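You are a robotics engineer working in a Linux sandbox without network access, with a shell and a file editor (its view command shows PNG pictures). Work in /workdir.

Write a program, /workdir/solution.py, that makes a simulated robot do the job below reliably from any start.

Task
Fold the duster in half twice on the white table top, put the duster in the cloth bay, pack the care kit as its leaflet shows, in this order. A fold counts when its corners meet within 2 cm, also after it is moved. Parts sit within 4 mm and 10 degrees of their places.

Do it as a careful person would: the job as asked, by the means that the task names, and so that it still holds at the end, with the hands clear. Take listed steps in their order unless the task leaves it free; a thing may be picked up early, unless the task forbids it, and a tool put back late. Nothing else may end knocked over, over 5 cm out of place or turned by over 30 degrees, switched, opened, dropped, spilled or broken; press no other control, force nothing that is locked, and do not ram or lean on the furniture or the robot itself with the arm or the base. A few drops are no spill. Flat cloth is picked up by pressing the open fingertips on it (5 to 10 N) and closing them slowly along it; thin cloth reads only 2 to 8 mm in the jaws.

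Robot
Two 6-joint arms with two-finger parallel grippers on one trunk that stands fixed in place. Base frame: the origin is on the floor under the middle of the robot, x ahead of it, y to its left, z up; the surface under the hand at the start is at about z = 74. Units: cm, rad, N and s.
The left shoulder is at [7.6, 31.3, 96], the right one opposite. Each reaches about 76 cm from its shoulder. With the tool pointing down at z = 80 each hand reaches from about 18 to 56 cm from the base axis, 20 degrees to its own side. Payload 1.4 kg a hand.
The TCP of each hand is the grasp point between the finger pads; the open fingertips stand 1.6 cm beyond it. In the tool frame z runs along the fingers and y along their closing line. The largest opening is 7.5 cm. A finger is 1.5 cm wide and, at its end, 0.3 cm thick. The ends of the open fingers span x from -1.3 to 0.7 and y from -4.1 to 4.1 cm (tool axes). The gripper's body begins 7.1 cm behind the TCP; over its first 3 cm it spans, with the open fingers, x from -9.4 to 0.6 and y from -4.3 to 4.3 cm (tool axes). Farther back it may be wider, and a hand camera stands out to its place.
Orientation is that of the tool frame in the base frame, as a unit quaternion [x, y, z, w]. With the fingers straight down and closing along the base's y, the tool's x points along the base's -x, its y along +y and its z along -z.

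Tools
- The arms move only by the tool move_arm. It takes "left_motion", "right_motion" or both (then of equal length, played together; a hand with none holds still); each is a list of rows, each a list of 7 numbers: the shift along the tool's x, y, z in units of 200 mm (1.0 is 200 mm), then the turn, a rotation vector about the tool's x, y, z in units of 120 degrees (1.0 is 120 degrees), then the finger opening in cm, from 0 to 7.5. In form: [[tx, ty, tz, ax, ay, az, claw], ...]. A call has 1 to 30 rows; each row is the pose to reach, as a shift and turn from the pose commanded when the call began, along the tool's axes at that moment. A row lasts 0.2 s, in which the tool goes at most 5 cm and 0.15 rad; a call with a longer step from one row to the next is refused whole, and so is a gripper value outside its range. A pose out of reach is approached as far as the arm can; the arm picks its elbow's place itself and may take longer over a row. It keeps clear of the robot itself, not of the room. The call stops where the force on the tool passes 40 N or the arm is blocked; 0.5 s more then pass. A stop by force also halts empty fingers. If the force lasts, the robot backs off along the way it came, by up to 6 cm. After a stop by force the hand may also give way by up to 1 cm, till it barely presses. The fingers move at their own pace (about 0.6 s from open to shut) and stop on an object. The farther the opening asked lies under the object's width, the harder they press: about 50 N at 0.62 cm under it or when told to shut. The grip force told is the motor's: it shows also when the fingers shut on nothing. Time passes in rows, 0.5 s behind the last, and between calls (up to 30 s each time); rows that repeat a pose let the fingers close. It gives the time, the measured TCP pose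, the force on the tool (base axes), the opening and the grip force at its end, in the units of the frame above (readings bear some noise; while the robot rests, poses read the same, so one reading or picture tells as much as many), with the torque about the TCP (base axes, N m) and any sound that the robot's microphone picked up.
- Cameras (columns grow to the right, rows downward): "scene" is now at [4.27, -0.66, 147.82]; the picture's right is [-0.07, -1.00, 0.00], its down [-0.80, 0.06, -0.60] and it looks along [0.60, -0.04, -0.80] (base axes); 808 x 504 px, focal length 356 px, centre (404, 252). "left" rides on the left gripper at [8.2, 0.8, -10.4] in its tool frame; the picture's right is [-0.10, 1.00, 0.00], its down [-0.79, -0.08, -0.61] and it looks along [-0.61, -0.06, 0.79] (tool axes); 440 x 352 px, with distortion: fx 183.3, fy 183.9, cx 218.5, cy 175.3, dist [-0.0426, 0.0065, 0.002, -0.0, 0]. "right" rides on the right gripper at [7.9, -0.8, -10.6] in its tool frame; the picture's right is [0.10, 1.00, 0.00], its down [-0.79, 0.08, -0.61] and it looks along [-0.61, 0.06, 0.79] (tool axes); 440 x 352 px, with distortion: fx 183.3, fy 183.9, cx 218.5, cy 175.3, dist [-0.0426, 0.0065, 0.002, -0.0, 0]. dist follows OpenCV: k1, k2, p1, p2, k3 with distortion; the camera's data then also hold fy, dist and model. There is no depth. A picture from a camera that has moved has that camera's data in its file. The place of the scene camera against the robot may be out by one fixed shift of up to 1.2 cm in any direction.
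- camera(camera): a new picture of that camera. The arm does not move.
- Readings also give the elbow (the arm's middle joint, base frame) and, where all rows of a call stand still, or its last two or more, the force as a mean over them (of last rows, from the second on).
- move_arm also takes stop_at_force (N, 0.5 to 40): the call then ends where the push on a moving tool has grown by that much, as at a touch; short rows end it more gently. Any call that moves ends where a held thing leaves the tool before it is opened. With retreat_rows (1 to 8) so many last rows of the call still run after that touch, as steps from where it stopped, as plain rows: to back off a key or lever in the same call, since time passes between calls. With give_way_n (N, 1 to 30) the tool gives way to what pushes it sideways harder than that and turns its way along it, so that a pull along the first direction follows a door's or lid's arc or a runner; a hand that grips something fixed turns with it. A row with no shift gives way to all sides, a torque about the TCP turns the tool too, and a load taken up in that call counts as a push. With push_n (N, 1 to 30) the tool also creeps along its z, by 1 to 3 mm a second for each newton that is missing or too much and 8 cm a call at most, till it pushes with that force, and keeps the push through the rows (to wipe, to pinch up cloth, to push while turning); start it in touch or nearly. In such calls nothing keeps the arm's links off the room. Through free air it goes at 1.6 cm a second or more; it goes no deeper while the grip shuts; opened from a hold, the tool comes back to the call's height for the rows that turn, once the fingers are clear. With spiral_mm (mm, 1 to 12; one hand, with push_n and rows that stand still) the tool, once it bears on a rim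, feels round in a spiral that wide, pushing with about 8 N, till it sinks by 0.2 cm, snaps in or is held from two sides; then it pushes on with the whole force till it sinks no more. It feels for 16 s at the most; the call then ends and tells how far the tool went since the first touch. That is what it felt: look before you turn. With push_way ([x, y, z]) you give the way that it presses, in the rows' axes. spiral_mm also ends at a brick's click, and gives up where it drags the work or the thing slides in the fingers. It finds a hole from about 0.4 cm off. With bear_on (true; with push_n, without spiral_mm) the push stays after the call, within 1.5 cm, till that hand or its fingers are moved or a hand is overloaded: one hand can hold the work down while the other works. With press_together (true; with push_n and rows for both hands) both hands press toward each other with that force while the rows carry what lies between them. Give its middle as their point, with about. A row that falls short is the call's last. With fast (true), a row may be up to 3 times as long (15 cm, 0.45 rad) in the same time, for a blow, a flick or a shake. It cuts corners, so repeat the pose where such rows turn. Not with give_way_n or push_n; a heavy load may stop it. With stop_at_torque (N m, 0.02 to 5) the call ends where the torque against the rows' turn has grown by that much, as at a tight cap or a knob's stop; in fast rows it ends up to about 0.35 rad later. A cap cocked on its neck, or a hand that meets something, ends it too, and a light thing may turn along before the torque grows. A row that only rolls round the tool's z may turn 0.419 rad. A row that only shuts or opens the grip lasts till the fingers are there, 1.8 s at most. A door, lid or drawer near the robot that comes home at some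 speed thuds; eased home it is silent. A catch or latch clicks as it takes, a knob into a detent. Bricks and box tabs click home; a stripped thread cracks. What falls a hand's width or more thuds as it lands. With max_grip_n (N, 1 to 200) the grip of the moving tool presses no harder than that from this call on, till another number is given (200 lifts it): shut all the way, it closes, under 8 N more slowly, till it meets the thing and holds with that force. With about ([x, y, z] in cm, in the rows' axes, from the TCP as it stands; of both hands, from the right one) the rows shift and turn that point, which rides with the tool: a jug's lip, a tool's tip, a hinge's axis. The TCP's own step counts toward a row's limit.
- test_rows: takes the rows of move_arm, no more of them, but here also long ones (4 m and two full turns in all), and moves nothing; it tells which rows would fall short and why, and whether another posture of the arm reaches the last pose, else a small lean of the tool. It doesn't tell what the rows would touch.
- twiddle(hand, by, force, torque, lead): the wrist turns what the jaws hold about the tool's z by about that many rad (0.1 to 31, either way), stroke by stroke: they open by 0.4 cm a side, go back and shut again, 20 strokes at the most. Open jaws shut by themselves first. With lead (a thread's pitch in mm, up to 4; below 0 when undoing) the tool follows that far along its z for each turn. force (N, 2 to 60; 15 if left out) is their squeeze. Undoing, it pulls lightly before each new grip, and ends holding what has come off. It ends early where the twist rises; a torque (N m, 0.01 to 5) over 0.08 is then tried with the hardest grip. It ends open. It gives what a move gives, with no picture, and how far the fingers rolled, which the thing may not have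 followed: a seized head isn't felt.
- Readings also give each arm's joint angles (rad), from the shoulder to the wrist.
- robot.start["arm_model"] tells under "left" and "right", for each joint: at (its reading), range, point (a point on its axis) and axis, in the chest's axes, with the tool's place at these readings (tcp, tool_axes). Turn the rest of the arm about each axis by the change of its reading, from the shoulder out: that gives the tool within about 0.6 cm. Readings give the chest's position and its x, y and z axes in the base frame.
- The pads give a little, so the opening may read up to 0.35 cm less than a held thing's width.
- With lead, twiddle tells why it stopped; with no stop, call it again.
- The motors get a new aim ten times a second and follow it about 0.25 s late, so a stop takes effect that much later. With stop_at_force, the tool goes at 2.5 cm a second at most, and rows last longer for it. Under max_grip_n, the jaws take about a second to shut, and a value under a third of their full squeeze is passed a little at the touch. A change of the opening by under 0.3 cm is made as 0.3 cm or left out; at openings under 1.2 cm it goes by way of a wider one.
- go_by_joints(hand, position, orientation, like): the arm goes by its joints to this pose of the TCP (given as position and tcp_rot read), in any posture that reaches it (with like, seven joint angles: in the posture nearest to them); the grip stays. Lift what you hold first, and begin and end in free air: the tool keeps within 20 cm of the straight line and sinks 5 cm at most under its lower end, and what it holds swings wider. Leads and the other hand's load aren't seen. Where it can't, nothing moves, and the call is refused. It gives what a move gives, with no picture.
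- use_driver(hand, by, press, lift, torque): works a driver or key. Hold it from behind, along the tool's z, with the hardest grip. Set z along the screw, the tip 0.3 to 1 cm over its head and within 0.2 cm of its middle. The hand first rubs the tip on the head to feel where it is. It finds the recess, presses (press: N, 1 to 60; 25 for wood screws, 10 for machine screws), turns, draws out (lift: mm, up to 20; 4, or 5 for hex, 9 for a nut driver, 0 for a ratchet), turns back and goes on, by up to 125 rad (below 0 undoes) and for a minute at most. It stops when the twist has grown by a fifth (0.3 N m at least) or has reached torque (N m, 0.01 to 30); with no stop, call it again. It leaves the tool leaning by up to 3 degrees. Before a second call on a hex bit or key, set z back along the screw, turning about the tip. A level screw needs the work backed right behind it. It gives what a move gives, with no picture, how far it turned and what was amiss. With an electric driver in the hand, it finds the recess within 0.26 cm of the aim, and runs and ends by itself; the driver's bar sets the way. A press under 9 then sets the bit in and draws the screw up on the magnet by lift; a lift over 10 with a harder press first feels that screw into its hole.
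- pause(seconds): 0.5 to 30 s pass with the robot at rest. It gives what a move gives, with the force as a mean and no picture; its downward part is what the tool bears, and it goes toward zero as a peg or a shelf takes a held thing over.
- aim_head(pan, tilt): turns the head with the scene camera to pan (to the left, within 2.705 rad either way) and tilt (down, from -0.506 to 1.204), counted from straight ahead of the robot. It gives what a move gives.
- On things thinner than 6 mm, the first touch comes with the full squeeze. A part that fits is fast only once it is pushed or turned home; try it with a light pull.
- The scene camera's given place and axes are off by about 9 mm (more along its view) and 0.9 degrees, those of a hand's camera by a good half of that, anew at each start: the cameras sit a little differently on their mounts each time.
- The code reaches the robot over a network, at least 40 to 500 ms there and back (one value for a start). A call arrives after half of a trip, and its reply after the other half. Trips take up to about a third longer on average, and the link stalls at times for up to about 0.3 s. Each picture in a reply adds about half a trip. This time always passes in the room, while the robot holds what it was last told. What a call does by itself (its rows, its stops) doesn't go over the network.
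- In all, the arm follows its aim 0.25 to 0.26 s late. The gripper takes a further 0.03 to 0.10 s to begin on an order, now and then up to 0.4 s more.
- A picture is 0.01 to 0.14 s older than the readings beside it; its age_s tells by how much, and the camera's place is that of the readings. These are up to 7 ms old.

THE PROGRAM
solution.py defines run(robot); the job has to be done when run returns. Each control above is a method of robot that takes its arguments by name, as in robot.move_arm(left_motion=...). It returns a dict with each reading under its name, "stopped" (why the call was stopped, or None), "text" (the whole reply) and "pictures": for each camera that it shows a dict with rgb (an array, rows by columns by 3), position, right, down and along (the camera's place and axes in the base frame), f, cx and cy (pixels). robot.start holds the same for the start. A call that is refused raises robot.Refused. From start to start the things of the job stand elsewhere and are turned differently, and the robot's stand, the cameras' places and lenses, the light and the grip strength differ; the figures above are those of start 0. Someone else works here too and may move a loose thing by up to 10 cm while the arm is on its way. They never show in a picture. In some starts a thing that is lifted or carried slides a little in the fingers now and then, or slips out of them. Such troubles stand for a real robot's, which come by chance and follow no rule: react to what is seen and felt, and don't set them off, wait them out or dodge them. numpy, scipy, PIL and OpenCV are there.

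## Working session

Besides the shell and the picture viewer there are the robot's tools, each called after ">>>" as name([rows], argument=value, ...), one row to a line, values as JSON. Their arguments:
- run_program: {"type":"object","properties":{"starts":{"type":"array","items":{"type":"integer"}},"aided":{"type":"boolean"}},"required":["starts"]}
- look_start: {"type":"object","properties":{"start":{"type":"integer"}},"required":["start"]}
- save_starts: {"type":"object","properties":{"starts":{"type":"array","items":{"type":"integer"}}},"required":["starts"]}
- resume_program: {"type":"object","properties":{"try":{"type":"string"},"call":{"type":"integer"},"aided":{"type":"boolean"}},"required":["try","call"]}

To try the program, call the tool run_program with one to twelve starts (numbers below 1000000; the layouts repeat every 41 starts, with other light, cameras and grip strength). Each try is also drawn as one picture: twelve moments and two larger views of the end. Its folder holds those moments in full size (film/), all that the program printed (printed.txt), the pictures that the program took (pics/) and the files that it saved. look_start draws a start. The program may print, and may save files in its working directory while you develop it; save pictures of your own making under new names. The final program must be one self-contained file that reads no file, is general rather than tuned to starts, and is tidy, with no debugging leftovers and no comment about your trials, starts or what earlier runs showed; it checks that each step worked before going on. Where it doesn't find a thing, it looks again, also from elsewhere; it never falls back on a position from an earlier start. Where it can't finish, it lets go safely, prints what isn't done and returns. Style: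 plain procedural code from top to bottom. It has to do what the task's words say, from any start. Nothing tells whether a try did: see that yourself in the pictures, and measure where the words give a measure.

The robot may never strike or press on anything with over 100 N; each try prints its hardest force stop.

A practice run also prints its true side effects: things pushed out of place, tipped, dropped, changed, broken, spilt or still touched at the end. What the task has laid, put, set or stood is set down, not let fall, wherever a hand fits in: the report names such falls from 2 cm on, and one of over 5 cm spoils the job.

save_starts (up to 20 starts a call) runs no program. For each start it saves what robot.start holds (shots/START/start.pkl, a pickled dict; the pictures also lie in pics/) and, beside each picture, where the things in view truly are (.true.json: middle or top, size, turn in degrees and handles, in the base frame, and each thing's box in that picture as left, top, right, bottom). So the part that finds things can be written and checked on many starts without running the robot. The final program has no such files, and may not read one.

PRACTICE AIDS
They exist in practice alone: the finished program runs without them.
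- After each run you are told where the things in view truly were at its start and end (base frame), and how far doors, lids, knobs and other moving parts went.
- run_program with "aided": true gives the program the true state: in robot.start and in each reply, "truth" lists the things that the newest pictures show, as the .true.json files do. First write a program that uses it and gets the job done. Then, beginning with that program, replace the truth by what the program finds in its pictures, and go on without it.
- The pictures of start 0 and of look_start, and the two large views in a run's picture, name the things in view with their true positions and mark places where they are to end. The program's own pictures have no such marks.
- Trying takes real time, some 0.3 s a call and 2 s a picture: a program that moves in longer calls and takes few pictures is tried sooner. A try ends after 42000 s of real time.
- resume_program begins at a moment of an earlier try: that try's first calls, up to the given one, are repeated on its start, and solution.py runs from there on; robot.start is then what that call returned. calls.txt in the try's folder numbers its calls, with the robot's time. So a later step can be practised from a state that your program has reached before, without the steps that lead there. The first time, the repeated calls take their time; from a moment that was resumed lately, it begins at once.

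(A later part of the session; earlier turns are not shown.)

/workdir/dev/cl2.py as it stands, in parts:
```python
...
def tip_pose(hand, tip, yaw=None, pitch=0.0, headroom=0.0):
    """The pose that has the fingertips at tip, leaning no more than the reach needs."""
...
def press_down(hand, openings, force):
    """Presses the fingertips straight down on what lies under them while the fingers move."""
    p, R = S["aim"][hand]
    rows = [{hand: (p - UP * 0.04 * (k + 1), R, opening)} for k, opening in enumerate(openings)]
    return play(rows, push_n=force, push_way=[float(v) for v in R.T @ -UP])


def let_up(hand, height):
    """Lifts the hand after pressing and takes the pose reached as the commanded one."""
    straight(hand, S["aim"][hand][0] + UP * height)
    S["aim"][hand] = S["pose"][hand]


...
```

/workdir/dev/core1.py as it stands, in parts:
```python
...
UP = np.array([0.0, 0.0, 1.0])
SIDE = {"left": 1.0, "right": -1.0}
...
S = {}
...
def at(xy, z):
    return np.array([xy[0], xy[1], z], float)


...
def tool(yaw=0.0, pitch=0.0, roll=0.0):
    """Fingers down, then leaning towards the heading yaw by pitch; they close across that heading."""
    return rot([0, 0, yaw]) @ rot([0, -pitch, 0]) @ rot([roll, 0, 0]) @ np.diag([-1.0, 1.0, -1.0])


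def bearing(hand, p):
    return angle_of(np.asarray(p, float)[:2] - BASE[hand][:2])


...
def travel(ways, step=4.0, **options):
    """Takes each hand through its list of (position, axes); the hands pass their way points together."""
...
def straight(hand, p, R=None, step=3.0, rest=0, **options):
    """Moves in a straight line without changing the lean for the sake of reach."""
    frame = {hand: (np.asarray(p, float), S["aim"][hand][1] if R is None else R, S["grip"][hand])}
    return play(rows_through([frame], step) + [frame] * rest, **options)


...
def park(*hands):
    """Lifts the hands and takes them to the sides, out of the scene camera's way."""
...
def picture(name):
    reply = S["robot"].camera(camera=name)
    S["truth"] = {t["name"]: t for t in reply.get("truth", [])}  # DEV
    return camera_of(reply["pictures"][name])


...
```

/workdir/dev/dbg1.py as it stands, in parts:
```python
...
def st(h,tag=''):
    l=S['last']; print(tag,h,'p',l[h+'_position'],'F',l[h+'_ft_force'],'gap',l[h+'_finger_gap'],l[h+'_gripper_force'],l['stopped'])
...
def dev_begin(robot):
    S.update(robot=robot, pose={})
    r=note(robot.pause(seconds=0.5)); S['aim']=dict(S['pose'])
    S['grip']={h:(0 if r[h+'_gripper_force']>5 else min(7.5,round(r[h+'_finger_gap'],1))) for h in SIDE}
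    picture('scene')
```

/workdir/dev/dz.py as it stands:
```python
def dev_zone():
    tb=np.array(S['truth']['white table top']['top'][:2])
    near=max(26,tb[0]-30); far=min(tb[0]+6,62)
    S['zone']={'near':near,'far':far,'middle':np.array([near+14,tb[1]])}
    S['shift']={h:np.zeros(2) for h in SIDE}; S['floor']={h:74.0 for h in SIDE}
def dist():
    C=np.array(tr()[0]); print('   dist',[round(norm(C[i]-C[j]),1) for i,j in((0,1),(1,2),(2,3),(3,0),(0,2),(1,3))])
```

```bash
cd /workdir/dev; cat > e7.py <<'E'
SURVEY = [(26, 38, 95, 0.3, 0.0, 0.0), (38, 34, 93, -0.5, 0.15, 0.25), (47, 30, 95, 0.1, 0.55, 0.0), (30, 24, 94, 0.6, 0.0, 0.0),
          (25, 22, 99, -0.3, 0.2, -0.3), (45, 12, 94, -0.45, 0.5, 0.25), (32, 10, 94, -1.2, 0.05, 0.0), (34, 8, 93, 0.1, 0.1, -0.25)]
LOG=[]
def rec(name,tag):
    c=picture(name); LOG.append(dict(name=name,tag=tag,cam=c,truth=S['truth'],last={k:v for k,v in S['last'].items() if k not in('pictures','truth')}))
def run(robot):
    dev_begin(robot); T=dict(S['truth'])
    S['start']={k:v for k,v in robot.start.items()}
    park('left','right'); rec('scene','survey'); T.update(S['truth'])
    for a,b in zip(SURVEY,SURVEY[::-1]):
        ways={}
        for h,(x,y,z,yaw,pitch,roll) in (('left',a),('right',b)):
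            s=SIDE[h]; ways[h]=[(np.array([x,y*s,z],float),tool(yaw*s,pitch,roll*s))]
        travel(ways)
        for h in SIDE: rec(h,'survey')
    park('left','right')
    tb=np.array(T['white table top']['top'][:2]); cad=tb+[-12.9,-32.5]
    parts=[t for n,t in T.items() if any(k in n for k in('stick','pot','tin','cork','bottle'))]
    spots=[cad+[-8.66,0],cad+[-8,7],cad+[-12,-5],cad+[6,0],cad+[-12,5]]
    for k,t in enumerate(parts[:5]):
        c=np.array(t['centre']); L=tip_pose('left',at(c,90),None,0.1); 
        Rr=tip_pose('right',at([max(spots[k][0],25),spots[k][1]],84),bearing('right',spots[k])+(0,0.9,-0.7,0,0.3)[k])
        travel({'left':[L],'right':[(Rr[0]+UP*(6 if k==0 else 0),Rr[1])]})
        if k==0: straight('right',Rr[0])
        for h in SIDE: rec(h,'close')
    park('left','right')
    S['grip']={h:1.0 for h in SIDE}
    for h,xy in (('right',[max(26,tb[0]-29),tb[1]-12]),('left',[max(26,tb[0]-29),tb[1]-1]),('right',tb+[5,-14])):
        p,R=tip_pose(h,at(xy,74),None,0,12); here=S['aim'][h]
        travel({h:[(p+UP*16,R),(p+UP*2.5,R)]}); press_down(h,[1.0]*16,3); st(h,'touch'); rec(h,'touch'); let_up(h,5); park(h)
    pickle.dump(dict(log=LOG,start=S['start']),open('log.pkl','wb'))
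E
cat core1.py dbg1.py cl2.py dz.py e7.py > ../solution.py
```

```text
(no output)
```

>>> run_program(starts=[3,7,12,18,20,22], aided=true)

```text
start 3: the program ran to its end; ended at 96 s after 61 calls; force stops 0; side effects: none; picture: runs/016_start3/film.png
truly, at the start (base frame, cm): duster middle [41.4, -12.6, 76.3], its own corners [[35.3, -12.5, 74.1], [38.0, -22.5, 74.1], [36.0, -12.8, 78.3], [43.4, -1.0, 74.1]], 23% lying open; white table top top [51.0, -12.0, 74.0], turned -90.0 degrees; cloth bay top [44.5, -44.5, 74.4], turned -90.0 degrees; worktop oil bottle middle [43.5, 22.1, 79.6], turned 58.0 degrees; green beeswax tin middle [58.4, 14.6, 76.3], turned -46.0 degrees; touch up pot middle [21.3, 33.6, 76.9], turned 46.0 degrees; cork block middle [27.5, 25.6, 77.7], turned -114.0 degrees; brown filler stick middle [71.5, 26.5, 77.0], turned 82.0 degrees; white filler stick middle [46.7, 13.8, 77.0], turned -99.0 degrees; black filler stick middle [62.8, 26.2, 77.0], turned 148.0 degrees; yellow filler stick middle [29.0, 3.0, 77.0], turned -102.0 degrees; folded shorts middle [36.0, 68.8, 76.4], turned -89.0 degrees; folded shorts middle [35.4, 67.9, 74.8], turned -91.0 degrees; care kit caddy middle [38.1, -44.5, 75.7], turned -90.0 degrees
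truly, at the end (base frame, cm): duster middle [41.4, -12.6, 76.3], its own corners [[35.3, -12.5, 74.1], [38.0, -22.5, 74.1], [36.0, -12.8, 78.3], [43.4, -1.0, 74.1]], 23% lying open; white table top top [51.0, -12.0, 74.0], turned -90.0 degrees; cloth bay top [44.5, -44.5, 74.4], turned -90.0 degrees; worktop oil bottle middle [43.5, 22.1, 79.6], turned 58.0 degrees; green beeswax tin middle [58.4, 14.6, 76.3], turned -46.0 degrees; touch up pot middle [21.3, 33.6, 76.9], turned 46.0 degrees; cork block middle [27.5, 25.6, 77.7], turned -114.0 degrees; brown filler stick middle [71.5, 26.5, 77.0], turned 82.0 degrees; white filler stick middle [46.7, 13.8, 77.0], turned -99.0 degrees; black filler stick middle [62.8, 26.2, 77.0], turned 148.0 degrees; yellow filler stick middle [29.0, 3.0, 77.0], turned -102.0 degrees; care kit caddy middle [38.1, -44.5, 75.7], turned -90.0 degrees; folded shorts middle [36.0, 68.8, 76.4], turned -89.0 degrees; folded shorts middle [35.4, 67.9, 74.8], turned -91.0 degrees

start 7: the program ran to its end; ended at 91 s after 61 calls; force stops 0; side effects: none; picture: runs/016_start7/film.png
truly, at the start (base frame, cm): duster middle [38.2, -7.2, 76.0], its own corners [[35.4, -12.6, 74.1], [43.7, -16.1, 74.1], [33.9, -11.5, 77.5], [33.6, 4.1, 74.1]], 21% lying open; white table top top [46.0, -7.0, 74.0], turned -90.0 degrees; cloth bay top [39.5, -39.5, 74.4], turned -90.0 degrees; worktop oil bottle middle [22.2, 23.3, 79.6], turned 63.0 degrees; green beeswax tin middle [23.9, 35.4, 76.3], turned 66.0 degrees; touch up pot middle [40.4, 30.3, 76.9], turned -177.0 degrees; cork block middle [49.1, 24.3, 77.7], turned 154.0 degrees; brown filler stick middle [41.5, 24.4, 77.0], turned 149.0 degrees; white filler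 stick middle [53.2, 8.3, 77.0], turned -5.0 degrees; black filler stick middle [36.1, 15.5, 77.0], turned 90.0 degrees; yellow filler stick middle [22.9, 12.4, 77.0], turned -117.0 degrees; care kit caddy middle [33.1, -39.5, 75.7], turned -90.0 degrees; care kit leaflet middle [66.0, -35.8, 87.3], turned -98.0 degrees
truly, at the end (base frame, cm): duster middle [38.2, -7.2, 76.0], its own corners [[35.4, -12.6, 74.1], [43.7, -16.1, 74.1], [33.9, -11.5, 77.5], [33.6, 4.1, 74.1]], 21% lying open; white table top top [46.0, -7.0, 74.0], turned -90.0 degrees; cloth bay top [39.5, -39.5, 74.4], turned -90.0 degrees; worktop oil bottle middle [22.2, 23.3, 79.6], turned 63.0 degrees; green beeswax tin middle [23.9, 35.4, 76.3], turned 66.0 degrees; touch up pot middle [40.4, 30.3, 76.9], turned -177.0 degrees; cork block middle [49.1, 24.3, 77.7], turned 154.0 degrees; brown filler stick middle [41.5, 24.4, 77.0], turned 149.0 degrees; white filler stick middle [53.2, 8.3, 77.0], turned -5.0 degrees; black filler stick middle [36.1, 15.5, 77.0], turned 90.0 degrees; yellow filler stick middle [22.9, 12.4, 77.0], turned -117.0 degrees; care kit caddy middle [33.1, -39.5, 75.7], turned -90.0 degrees; folded shorts middle [31.0, 73.8, 76.4], turned -89.0 degrees; folded shorts middle [30.4, 72.9, 74.8], turned -91.0 degrees; care kit leaflet middle [66.0, -35.8, 87.3], turned -98.0 degrees

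start 12: the program ran to its end; ended at 121 s after 61 calls; force stops 0; side effects: none; picture: runs/016_start12/film.png
truly, at the start (base frame, cm): duster middle [42.4, -13.5, 76.0], its own corners [[37.6, -16.2, 74.3], [45.8, -22.8, 74.1], [36.9, -16.3, 74.4], [36.5, -2.3, 74.1]], 23% lying open; white table top top [51.0, -17.0, 74.0], turned -90.0 degrees; cloth bay top [44.5, -49.5, 74.4], turned -90.0 degrees; worktop oil bottle middle [61.1, 29.4, 79.6], turned -97.0 degrees; green beeswax tin middle [41.2, 16.0, 76.3], turned 34.0 degrees; touch up pot middle [28.5, 17.6, 76.9], turned 148.0 degrees; cork block middle [29.4, -2.3, 77.7], turned 172.0 degrees; brown filler stick middle [60.0, 19.8, 77.0], turned -166.0 degrees; white filler stick middle [21.5, 10.1, 77.0], turned -27.0 degrees; black filler stick middle [53.8, 19.3, 77.0], turned -145.0 degrees; yellow filler stick middle [27.7, 22.5, 77.0], turned 180.0 degrees; care kit caddy middle [38.1, -49.5, 75.7], turned -90.0 degrees; folded shorts middle [36.0, 63.8, 76.4], turned -89.0 degrees; folded shorts middle [35.4, 62.9, 74.8], turned -91.0 degrees; care kit leaflet middle [69.9, -46.5, 87.3], turned -94.0 degrees
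truly, at the end (base frame, cm): duster middle [42.4, -13.5, 76.0], its own corners [[37.6, -16.2, 74.3], [45.8, -22.8, 74.1], [36.9, -16.3, 74.4], [36.5, -2.3, 74.1]], 23% lying open; white table top top [51.0, -17.0, 74.0], turned -90.0 degrees; cloth bay top [44.5, -49.5, 74.4], turned -90.0 degrees; worktop oil bottle middle [61.1, 29.4, 79.6], turned -97.0 degrees; green beeswax tin middle [41.2, 16.0, 76.3], turned 34.0 degrees; touch up pot middle [28.5, 17.6, 76.9], turned 148.0 degrees; cork block middle [29.4, -2.3, 77.7], turned 172.0 degrees; brown filler stick middle [60.0, 19.8, 77.0], turned -166.0 degrees; white filler stick middle [21.5, 10.1, 77.0], turned -27.0 degrees; black filler stick middle [53.8, 19.3, 77.0], turned -145.0 degrees; yellow filler stick middle [27.7, 22.5, 77.0], turned 180.0 degrees; care kit caddy middle [38.1, -49.5, 75.7], turned -90.0 degrees; folded shorts middle [36.0, 63.8, 76.4], turned -89.0 degrees; folded shorts middle [35.4, 62.9, 74.8], turned -91.0 degrees

start 18: the program ran to its end; ended at 98 s after 61 calls; force stops 0; side effects: none; picture: runs/016_start18/film.png
truly, at the start (base frame, cm): duster middle [52.9, -1.7, 75.9], its own corners [[47.8, -1.3, 74.1], [49.8, -13.3, 74.1], [47.7, -2.7, 77.8], [57.2, 10.9, 74.1]], 24% lying open; white table top top [66.0, -2.0, 74.0], turned -90.0 degrees; cloth bay top [59.5, -34.5, 74.4], turned -90.0 degrees; worktop oil bottle middle [62.3, 35.2, 79.6], turned -18.0 degrees; green beeswax tin middle [54.7, 47.6, 76.3], turned 117.0 degrees; touch up pot middle [51.6, 31.0, 76.9], turned 11.0 degrees; cork block middle [47.0, 11.4, 77.7], turned 31.0 degrees; brown filler stick middle [35.4, 23.2, 77.0], turned 173.0 degrees; white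 filler stick middle [41.9, 48.9, 77.0], turned 143.0 degrees; black filler stick middle [41.9, 19.4, 77.0], turned -96.0 degrees; yellow filler stick middle [56.0, 25.9, 77.0], turned 152.0 degrees; care kit caddy middle [53.1, -34.5, 75.7], turned -90.0 degrees
truly, at the end (base frame, cm): duster middle [52.9, -1.7, 75.9], its own corners [[47.8, -1.3, 74.1], [49.8, -13.3, 74.1], [47.7, -2.7, 77.8], [57.2, 10.9, 74.1]], 24% lying open; white table top top [66.0, -2.0, 74.0], turned -90.0 degrees; cloth bay top [59.5, -34.5, 74.4], turned -90.0 degrees; worktop oil bottle middle [62.3, 35.2, 79.6], turned -18.0 degrees; green beeswax tin middle [54.7, 47.6, 76.3], turned 117.0 degrees; touch up pot middle [51.6, 31.0, 76.9], turned 11.0 degrees; cork block middle [47.0, 11.4, 77.7], turned 31.0 degrees; brown filler stick middle [35.4, 23.2, 77.0], turned 173.0 degrees; white filler stick middle [41.9, 48.9, 77.0], turned 143.0 degrees; black filler stick middle [41.9, 19.4, 77.0], turned -96.0 degrees; yellow filler stick middle [56.0, 25.9, 77.0], turned 152.0 degrees; care kit caddy middle [53.1, -34.5, 75.7], turned -90.0 degrees

start 20: the program ran to its end; ended at 102 s after 61 calls; force stops 0; side effects: none; picture: runs/016_start20/film.png
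truly, at the start (base frame, cm): duster middle [54.4, 8.0, 75.7], its own corners [[49.6, 7.6, 74.1], [52.5, -3.2, 74.1], [48.2, 7.0, 77.4], [60.6, 20.1, 74.1]], 21% lying open; white table top top [61.0, 3.0, 74.0], turned -90.0 degrees; cloth bay top [54.5, -29.5, 74.4], turned -90.0 degrees; worktop oil bottle middle [39.0, 12.4, 79.6], turned -104.0 degrees; green beeswax tin middle [64.7, 41.0, 76.3], turned 85.0 degrees; touch up pot middle [39.3, 54.3, 76.9], turned -44.0 degrees; cork block middle [63.7, 49.3, 77.7], turned -102.0 degrees; brown filler stick middle [52.5, 30.5, 77.0], turned 113.0 degrees; white filler stick middle [40.4, 30.2, 77.0], turned 128.0 degrees; black filler stick middle [50.9, 41.7, 77.0], turned 24.0 degrees; yellow filler stick middle [57.5, 37.1, 77.0], turned -99.0 degrees; care kit caddy middle [48.1, -29.5, 75.7], turned -90.0 degrees
truly, at the end (base frame, cm): duster middle [54.4, 8.0, 75.7], its own corners [[49.6, 7.6, 74.1], [52.5, -3.2, 74.1], [48.2, 7.0, 77.4], [60.6, 20.1, 74.1]], 21% lying open; white table top top [61.0, 3.0, 74.0], turned -90.0 degrees; cloth bay top [54.5, -29.5, 74.4], turned -90.0 degrees; worktop oil bottle middle [39.0, 12.4, 79.6], turned -104.0 degrees; green beeswax tin middle [64.7, 41.0, 76.3], turned 85.0 degrees; touch up pot middle [39.3, 54.3, 76.9], turned -44.0 degrees; cork block middle [63.7, 49.3, 77.7], turned -102.0 degrees; brown filler stick middle [52.5, 30.5, 77.0], turned 113.0 degrees; white filler stick middle [40.4, 30.2, 77.0], turned 128.0 degrees; black filler stick middle [50.9, 41.7, 77.0], turned 24.0 degrees; yellow filler stick middle [57.5, 37.1, 77.0], turned -99.0 degrees; care kit caddy middle [48.1, -29.5, 75.7], turned -90.0 degrees

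start 22: the program ran to its end; ended at 106 s after 61 calls; force stops 0; side effects: none; picture: runs/016_start22/film.png
truly, at the start (base frame, cm): duster middle [48.8, -9.8, 76.4], its own corners [[44.4, -7.8, 74.9], [46.9, -21.5, 75.1], [45.6, -10.7, 80.6], [50.1, 3.1, 76.5]], 22% lying open; white table top top [56.0, -7.0, 74.0], turned -90.0 degrees; cloth bay top [49.5, -39.5, 74.4], turned -90.0 degrees; worktop oil bottle middle [30.3, 25.2, 79.6], turned 85.0 degrees; green beeswax tin middle [41.5, 39.2, 76.3], turned 171.0 degrees; touch up pot middle [37.7, 5.1, 76.9], turned -25.0 degrees; cork block middle [55.1, 32.4, 77.7], turned 25.0 degrees; brown filler stick middle [34.9, 37.5, 77.0], turned -121.0 degrees; white filler stick middle [62.1, 17.8, 77.0], turned -123.0 degrees; black filler stick middle [48.6, 20.5, 77.0], turned -83.0 degrees; yellow filler stick middle [29.5, 10.2, 77.0], turned -44.0 degrees; care kit caddy middle [43.1, -39.5, 75.7], turned -90.0 degrees; folded shorts middle [41.0, 73.8, 76.4], turned -89.0 degrees; folded shorts middle [40.4, 72.9, 74.8], turned -91.0 degrees
truly, at the end (base frame, cm): duster middle [48.8, -9.8, 76.4], its own corners [[44.4, -7.8, 74.9], [46.9, -21.5, 75.1], [45.6, -10.7, 80.6], [50.1, 3.1, 76.5]], 22% lying open; white table top top [56.0, -7.0, 74.0], turned -90.0 degrees; cloth bay top [49.5, -39.5, 74.4], turned -90.0 degrees; worktop oil bottle middle [30.3, 25.2, 79.6], turned 85.0 degrees; green beeswax tin middle [41.5, 39.2, 76.3], turned 171.0 degrees; touch up pot middle [37.7, 5.1, 76.9], turned -25.0 degrees; cork block middle [55.1, 32.4, 77.7], turned 25.0 degrees; brown filler stick middle [34.9, 37.5, 77.0], turned -121.0 degrees; white filler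 stick middle [62.1, 17.8, 77.0], turned -123.0 degrees; black filler stick middle [48.6, 20.5, 77.0], turned -83.0 degrees; yellow filler stick middle [29.5, 10.2, 77.0], turned -44.0 degrees; care kit caddy middle [43.1, -39.5, 75.7], turned -90.0 degrees; folded shorts middle [41.0, 73.8, 76.4], turned -89.0 degrees; folded shorts middle [40.4, 72.9, 74.8], turned -91.0 degrees
```

```bash
cd /workdir; ls; ls dev; wc -l dev/*.py; nproc; free -g
```

```text
dev
mont.py
pics
runs
shots
solution.py
start0
summ.py
summ2.py
t1.py
cl0.py
cl1.py
cl2.py
core0.py
core1.py
dbg0.py
dbg1.py
dz.py
e1.py
e2.py
e3.py
e4.py
e5.py
e6.py
e7.py
show.py
t2.py
t3.py
t4.py
t5.py
t6.py
t7.py
t8.py
t9.py
t_ik.py
vis0.py
zoom.py
   37 dev/cl0.py
  193 dev/cl1.py
  151 dev/cl2.py
  152 dev/core0.py
  268 dev/core1.py
   32 dev/dbg0.py
   39 dev/dbg1.py
    7 dev/dz.py
   37 dev/e1.py
   14 dev/e2.py
    8 dev/e3.py
    7 dev/e4.py
   27 dev/e5.py
   21 dev/e6.py
   31 dev/e7.py
   19 dev/show.py
   19 dev/t2.py
   70 dev/t3.py
   39 dev/t4.py
   20 dev/t5.py
   42 dev/t6.py
   23 dev/t7.py
   20 dev/t8.py
   13 dev/t9.py
    5 dev/t_ik.py
   37 dev/vis0.py
    9 dev/zoom.py
 1340 total
2
               total        used        free      shared  buff/cache   available
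Mem:               3           0           3           0           0           3
Swap:              0           0           0
```

```bash
cd /workdir; cat dev/core1.py
```

```text
import math

import cv2
import numpy as np
from scipy.optimize import least_squares
from scipy.spatial.transform import Rotation

# Lengths are in cm, angles in rad, positions in the base frame unless a name says otherwise.
TABLE_Z = 74.0
OPEN = 7.5
UP = np.array([0.0, 0.0, 1.0])
SIDE = {"left": 1.0, "right": -1.0}
TIP = np.array([0.0, 0.0, 1.6])

# The arms' build: a yaw joint on a column, three pitch joints, a side joint and a roll joint.
BASE = {"left": np.array([6.0, 30.0, 96.0]), "right": np.array([6.0, -30.0, 96.0])}
WRIST_IN_TOOL = np.array([-4.4, 0.0, -16.64])
UPPER, FORE, WRIST_LINK, SHOULDER_OUT, FORE_BEND = 26.4, 25.22, 7.39, 2.0, 0.2404
LOW = np.array([-2.58, -1.53, 0.035, -1.535, -1.535, -2.059])
HIGH = np.array([2.58, 2.05, 3.054, 1.535, 1.535, 2.059])

S = {}


class Failed(Exception):
    """A step could not be done."""


# ---------------------------------------------------------------- geometry

def rot(v):
    return Rotation.from_rotvec(v).as_matrix()


def rotvec(m):
    return Rotation.from_matrix(m).as_rotvec()


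def norm(v):
    return float(np.linalg.norm(v))


def unit(v):
    return np.asarray(v, float) / (norm(v) + 1e-12)


def wrap(angle, period=2 * math.pi):
    return (angle + period / 2) % period - period / 2


def at(xy, z):
    return np.array([xy[0], xy[1], z], float)


def heading(angle):
    return np.array([math.cos(angle), math.sin(angle)])


def angle_of(v):
    return math.atan2(v[1], v[0])


def left_of(v):
    return np.array([-v[1], v[0]])


def tool(yaw=0.0, pitch=0.0, roll=0.0):
    """Fingers down, then leaning towards the heading yaw by pitch; they close across that heading."""
    return rot([0, 0, yaw]) @ rot([0, -pitch, 0]) @ rot([roll, 0, 0]) @ np.diag([-1.0, 1.0, -1.0])


def bearing(hand, p):
    return angle_of(np.asarray(p, float)[:2] - BASE[hand][:2])


def wrist_angles(hand, p, R):
    w = p + R @ WRIST_IN_TOOL - BASE[hand]
    local = rot([0, 0, -angle_of(w)]) @ R
    z = local[:, 2]
    link = unit([z[0], 0, z[2]])
    x = np.array([link[2], 0, -link[0]])
    return np.array([math.atan2(link[0], link[2]) % (2 * math.pi), math.asin(np.clip(z[1], -1, 1)),
                     math.atan2(np.cross(x, local[:, 0]) @ z, x @ local[:, 0])])


def wrist_pose(hand, p, angles):
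    local = rot([0, angles[0] - math.pi, 0]) @ rot([angles[1], 0, 0]) @ np.diag([-1.0, 1.0, -1.0])
    local = local @ rot([0, 0, angles[2]])
    across = -(local @ WRIST_IN_TOOL)[1] / max(norm((p - BASE[hand])[:2]), 1e-6)
    return rot([0, 0, bearing(hand, p) - math.asin(np.clip(across, -1, 1))]) @ local


def joints_for(hand, p, R):
    w = p + R @ WRIST_IN_TOOL - BASE[hand]
    aim, side, roll = wrist_angles(hand, p, R)
    out = norm(w[:2]) - WRIST_LINK * math.sin(aim) - SHOULDER_OUT
    high = w[2] - WRIST_LINK * math.cos(aim)
    span = math.hypot(out, high)
    if not 5 < span < UPPER + FORE - 0.05:
        return None
    bend = math.acos((span ** 2 - UPPER ** 2 - FORE ** 2) / (2 * UPPER * FORE))
    shoulder = math.atan2(out, high) - math.atan2(FORE * math.sin(bend), UPPER + FORE * math.cos(bend))
    elbow = bend + FORE_BEND
    return np.array([angle_of(w), shoulder, elbow, wrap(aim - shoulder - elbow), side, roll])


def margin(hand, p, R):
    """How far the nearest joint is from its limit at this pose; below zero it is out of reach."""
    q = joints_for(hand, p, R)
    if q is None:
        return -1.0
    return float(min((q - LOW).min(), (HIGH - q).min(), q[2] - FORE_BEND - 0.25))


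# ---------------------------------------------------------------- moving

def note(reply):
    S["last"] = reply
    for hand in SIDE:
        S["pose"][hand] = (np.array(reply[hand + "_position"], float),
                           Rotation.from_quat(reply[hand + "_tcp_rot"]).as_matrix())
    return reply


def gap(hand):
    return S["last"][hand + "_finger_gap"]


def play(frames, **options):
    """Runs rows given as {hand: (position, axes, opening)} and keeps track of the commanded poses."""
    for first in range(0, len(frames), 30):
        chunk = frames[first:first + 30]
        motions = {}
        for hand in chunk[0]:
            p0, R0 = S["aim"][hand]
            motions[hand + "_motion"] = [
                [float(v) for v in (*(R0.T @ (p - p0) / 20), *(rotvec(R0.T @ R) / math.radians(120)), opening)]
                for p, R, opening in (frame[hand] for frame in chunk)]
        reply = note(S["robot"].move_arm(**motions, **options))
        whole = not reply["stopped"]
        for hand, (p, R, opening) in chunk[-1].items():
            short = hand + " hand out of reach" in reply["text"]
            whole = whole and not short
            S["grip"][hand] = opening
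            S["aim"][hand] = S["pose"][hand] if reply["stopped"] or short or "push_n" in options else (p, R)
        if not whole:
            print("   PLAY", reply["stopped"], [l for l in reply["text"].split("\n") if "out of reach" in l])  # DEV
            return False
    return True


def rows_through(frames, step=4.8):
    """Fills in rows between frames so that no hand passes the limits of a row."""
    last = {hand: S["aim"][hand] for hand in frames[0]}
    rows = []
    for frame in frames:
        turns = {hand: rotvec(last[hand][1].T @ frame[hand][1]) for hand in frame}
        count = max(1, *(math.ceil(max(norm(frame[hand][0] - last[hand][0]) / step, norm(turns[hand]) / 0.145))
                         for hand in frame))
        for share in np.arange(1, count + 1) / count:
            rows.append({hand: (last[hand][0] + (p - last[hand][0]) * share,
                                last[hand][1] @ rot(turns[hand] * share), opening)
                         for hand, (p, _, opening) in frame.items()})
        last = {hand: frame[hand][:2] for hand in frame}
    return rows


def reachable_pose(hand, p, angles):
    """The pose with these wrist angles, the fingers leaning outwards as much as the reach needs."""
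    for lean in np.arange(0, 1.5, 0.02):
        R = wrist_pose(hand, p, angles - [lean, 0, 0])
        if margin(hand, p, R) > 0.03:
            return R
    return wrist_pose(hand, p, angles)


def travel(ways, step=4.0, **options):
    """Takes each hand through its list of (position, axes); the hands pass their way points together."""
    last = {hand: (S["aim"][hand][0], wrist_angles(hand, *S["aim"][hand])) for hand in ways}
    frames = []
    for goals in zip(*ways.values()):
        goals = {hand: (p, wrist_angles(hand, p, R)) for hand, (p, R) in zip(ways, goals)}
        count = max(1, *(math.ceil(max(norm(p - last[hand][0]) / step, np.abs(a - last[hand][1]).max() / 0.12))
                         for hand, (p, a) in goals.items()))
        for share in np.arange(1, count + 1) / count:
            frame = {}
            for hand, (p, angles) in goals.items():
                p0, angles0 = last[hand]
                between = p0 + (p - p0) * share
                frame[hand] = (between, reachable_pose(hand, between, angles0 + (angles - angles0) * share),
                               S["grip"][hand])
            frames.append(frame)
        last = goals
    return play(rows_through(frames), **options)


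def straight(hand, p, R=None, step=3.0, rest=0, **options):
    """Moves in a straight line without changing the lean for the sake of reach."""
    frame = {hand: (np.asarray(p, float), S["aim"][hand][1] if R is None else R, S["grip"][hand])}
    return play(rows_through([frame], step) + [frame] * rest, **options)


def set_grip(hands, openings, **options):
    return play([{hand: (*S["aim"][hand], opening) for hand in hands} for opening in openings], **options)


def park(*hands):
    """Lifts the hands and takes them to the sides, out of the scene camera's way."""
    ways = {}
    for hand in hands:
        p, R = S["aim"][hand]
        ways[hand] = [(at(p, max(p[2], 94.0)), R),
                      (np.array([24.0, 46.0 * SIDE[hand], 98.0]), tool(0.7 * SIDE[hand], 0.1))]
    travel(ways)


# ---------------------------------------------------------------- cameras

def picture(name):
    reply = S["robot"].camera(camera=name)
    S["truth"] = {t["name"]: t for t in reply.get("truth", [])}  # DEV
    return camera_of(reply["pictures"][name])


def camera_of(shot):
    axes = np.array([shot["right"], shot["down"], shot["along"]], float).T
    return {"p": np.array(shot["position"], float), "R": Rotation.from_matrix(axes).as_matrix(),
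            "f": np.array([shot["f"], shot.get("fy", shot["f"])], float),
            "c": np.array([shot["cx"], shot["cy"]], float),
            "dist": np.array(shot.get("dist", np.zeros(5)), float), "rgb": np.asarray(shot["rgb"], np.uint8)}


def distort(xy, k):
    x, y = xy[..., 0], xy[..., 1]
    r2 = np.minimum(x * x + y * y, 3.5)
    radial = 1 + r2 * (k[0] + r2 * (k[1] + r2 * k[4]))
    return np.stack([x * radial + 2 * k[2] * x * y + k[3] * (r2 + 2 * x * x),
                     y * radial + k[2] * (r2 + 2 * y * y) + 2 * k[3] * x * y], -1)


def project(cam, points):
    q = (np.asarray(points, float) - cam["p"]) @ cam["R"]
    return distort(q[..., :2] / np.maximum(q[..., 2:], 0.5), cam["dist"]) * cam["f"] + cam["c"]


def rays(cam, pixels):
    seen = (np.asarray(pixels, float) - cam["c"]) / cam["f"]
    xy = seen.copy()
    for _ in range(8):
        xy += seen - distort(xy, cam["dist"])
    return np.concatenate([xy, np.ones_like(xy[..., :1])], -1) @ cam["R"].T


def on_plane(cam, pixels, z):
    d = rays(cam, pixels)
    return cam["p"] + d * ((z - cam["p"][2]) / np.minimum(d[..., 2], -1e-3))[..., None]


def sample(image, pixels):
    pixels = np.asarray(pixels, np.float32)
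    flat = pixels.reshape(-1, pixels.shape[-2] if pixels.ndim > 2 else 1, 2)
    out = cv2.remap(image, flat, None, cv2.INTER_LINEAR, borderMode=cv2.BORDER_REPLICATE)
    return out.reshape(pixels.shape[:-1] + image.shape[2:])


def moved(cam, d):
    return dict(cam, p=cam["p"] + d[:3], R=rot(d[3:]) @ cam["R"])
```

```bash
cd /workdir; cat dev/dbg1.py dev/dz.py dev/e7.py dev/t7.py
```

```text
import pickle, builtins
_LOGF=open('log.txt','w')
def print(*a):
    builtins.print('%6.1f'%S.get('last',{}).get('time',0),*a,file=_LOGF); _LOGF.flush()
np.set_printoptions(suppress=True,precision=2,linewidth=200)
d=math.radians
_N=[0]
def tr():
    t=S.get('truth',{}).get('duster')
    return t and (t['own_corners'],t['lies_open'],t['top_z'])
def keep(cam,tag,pts=()):
    _N[0]+=1
    im=cam['rgb'][:,:,::-1].copy()
    for p in pts:
        u=project(cam,p); cv2.drawMarker(im,(int(round(u[0])),int(round(u[1]))),(255,0,0),cv2.MARKER_CROSS,9,1)
    cv2.imwrite(f's{_N[0]:03d}_{tag}.png',im if im.shape[1]>500 else im[::-1,::-1])
def snap(name='scene',tag=''):
    c=picture(name); keep(c,name+tag); print('snap',_N[0],name,tag,tr()); return c
def st(h,tag=''):
    l=S['last']; print(tag,h,'p',l[h+'_position'],'F',l[h+'_ft_force'],'gap',l[h+'_finger_gap'],l[h+'_gripper_force'],l['stopped'])
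def top(tag='',cam=None,pts=(),k=7,c=None):
    cam=cam or picture('scene'); _N[0]+=1
    c=c if c is not None else S['zone']['middle']
    x1,y1=c[0]+25,c[1]+25
    X,Y=np.meshgrid(x1-np.arange(50*k)/k,y1-np.arange(50*k)/k,indexing='ij')
    im=sample(cam['rgb'],project(cam,np.stack([X,Y,0*X+74.2],-1)))[:,:,::-1].copy()
    t=S['truth'].get('duster')
    if t:
        for i,q in enumerate(t['own_corners']): cv2.putText(im,str(i),(int((y1-q[1])*k)-4,int((x1-q[0])*k)+4),0,0.5,(255,0,0),1)
    for q in pts: cv2.drawMarker(im,(int((y1-q[1])*k),int((x1-q[0])*k)),(0,160,0),cv2.MARKER_CROSS,9,1)
    cv2.imwrite(f's{_N[0]:03d}_{tag}.png',im)
    print('top',_N[0],tag,tr())
    return cam
def dev_begin(robot):
    S.update(robot=robot, pose={})
    r=note(robot.pause(seconds=0.5)); S['aim']=dict(S['pose'])
    S['grip']={h:(0 if r[h+'_gripper_force']>5 else min(7.5,round(r[h+'_finger_gap'],1))) for h in SIDE}
    picture('scene')
def dev_zone():
    tb=np.array(S['truth']['white table top']['top'][:2])
    near=max(26,tb[0]-30); far=min(tb[0]+6,62)
    S['zone']={'near':near,'far':far,'middle':np.array([near+14,tb[1]])}
    S['shift']={h:np.zeros(2) for h in SIDE}; S['floor']={h:74.0 for h in SIDE}
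def dist():
    C=np.array(tr()[0]); print('   dist',[round(norm(C[i]-C[j]),1) for i,j in((0,1),(1,2),(2,3),(3,0),(0,2),(1,3))])
SURVEY = [(26, 38, 95, 0.3, 0.0, 0.0), (38, 34, 93, -0.5, 0.15, 0.25), (47, 30, 95, 0.1, 0.55, 0.0), (30, 24, 94, 0.6, 0.0, 0.0),
          (25, 22, 99, -0.3, 0.2, -0.3), (45, 12, 94, -0.45, 0.5, 0.25), (32, 10, 94, -1.2, 0.05, 0.0), (34, 8, 93, 0.1, 0.1, -0.25)]
LOG=[]
def rec(name,tag):
    c=picture(name); LOG.append(dict(name=name,tag=tag,cam=c,truth=S['truth'],last={k:v for k,v in S['last'].items() if k not in('pictures','truth')}))
def run(robot):
    dev_begin(robot); T=dict(S['truth'])
    S['start']={k:v for k,v in robot.start.items()}
    park('left','right'); rec('scene','survey'); T.update(S['truth'])
    for a,b in zip(SURVEY,SURVEY[::-1]):
        ways={}
        for h,(x,y,z,yaw,pitch,roll) in (('left',a),('right',b)):
            s=SIDE[h]; ways[h]=[(np.array([x,y*s,z],float),tool(yaw*s,pitch,roll*s))]
        travel(ways)
        for h in SIDE: rec(h,'survey')
    park('left','right')
    tb=np.array(T['white table top']['top'][:2]); cad=tb+[-12.9,-32.5]
    parts=[t for n,t in T.items() if any(k in n for k in('stick','pot','tin','cork','bottle'))]
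    spots=[cad+[-8.66,0],cad+[-8,7],cad+[-12,-5],cad+[6,0],cad+[-12,5]]
    for k,t in enumerate(parts[:5]):
        c=np.array(t['centre']); L=tip_pose('left',at(c,90),None,0.1); 
        Rr=tip_pose('right',at([max(spots[k][0],25),spots[k][1]],84),bearing('right',spots[k])+(0,0.9,-0.7,0,0.3)[k])
        travel({'left':[L],'right':[(Rr[0]+UP*(6 if k==0 else 0),Rr[1])]})
        if k==0: straight('right',Rr[0])
        for h in SIDE: rec(h,'close')
    park('left','right')
    S['grip']={h:1.0 for h in SIDE}
    for h,xy in (('right',[max(26,tb[0]-29),tb[1]-12]),('left',[max(26,tb[0]-29),tb[1]-1]),('right',tb+[5,-14])):
        p,R=tip_pose(h,at(xy,74),None,0,12); here=S['aim'][h]
        travel({h:[(p+UP*16,R),(p+UP*2.5,R)]}); press_down(h,[1.0]*16,3); st(h,'touch'); rec(h,'touch'); let_up(h,5); park(h)
    pickle.dump(dict(log=LOG,start=S['start']),open('log.pkl','wb'))
from t3 import *
V=pickle.load(open('/tmp/V2.pkl','rb'))
def fk(q,hand='right'):
    Rz=rot([0,0,q[0]]); p=BASE[hand]+Rz@[SHOULDER_OUT,0,0]
    p=p+Rz@rot([0,q[1],0])@[0,0,UPPER]; p=p+Rz@rot([0,q[1]+q[2]-FORE_BEND,0])@[0,0,FORE]
    aim=q[1]+q[2]+q[3]; p=p+Rz@rot([0,aim,0])@[0,0,WRIST_LINK]
    R=Rz@rot([0,aim-math.pi,0])@rot([q[4],0,0])@np.diag([-1.,1,-1])@rot([0,0,q[5]])
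    return p-R@WRIST_IN_TOOL,R
for s in (0,1,5):
    W=[v for v in V if v['s']==s]
    def res(x):
        out=[]
        for v in W:
            l=v['l']['last'];p=np.array(l['right_position']);R=Rot.from_quat(l['right_tcp_rot']).as_matrix()
            q=joints_for('right',p,R); p1,R1=fk(q+x[:6])
            cam=v['cam']; cp=p1+R1@(R.T@(cam['p']-p)+x[6:9]); cR=R1@rot(x[9:12])@R.T@cam['R']
            t=moved(cam,v['x']); 
            look=p+[0,0,-6]; loc=t['R'].T@(look-t['p'])
            out.append(np.r_[(cp+cR@loc-look)/0.15,np.degrees(rotvec(cR@t['R'].T))/0.4])
        return np.r_[np.ravel(out),x[:6]/0.04,x[6:9]/0.4,x[9:]/0.006]
    r=least_squares(res,np.zeros(12),loss='soft_l1')
    print(s,'joints',np.degrees(r.x[:6]),'mount',r.x[6:9],np.degrees(r.x[9:]))
    print(np.c_[[v['i'] for v in W],r.fun[:-12].reshape(-1,6)*([.15]*3+[.4]*3)])
```

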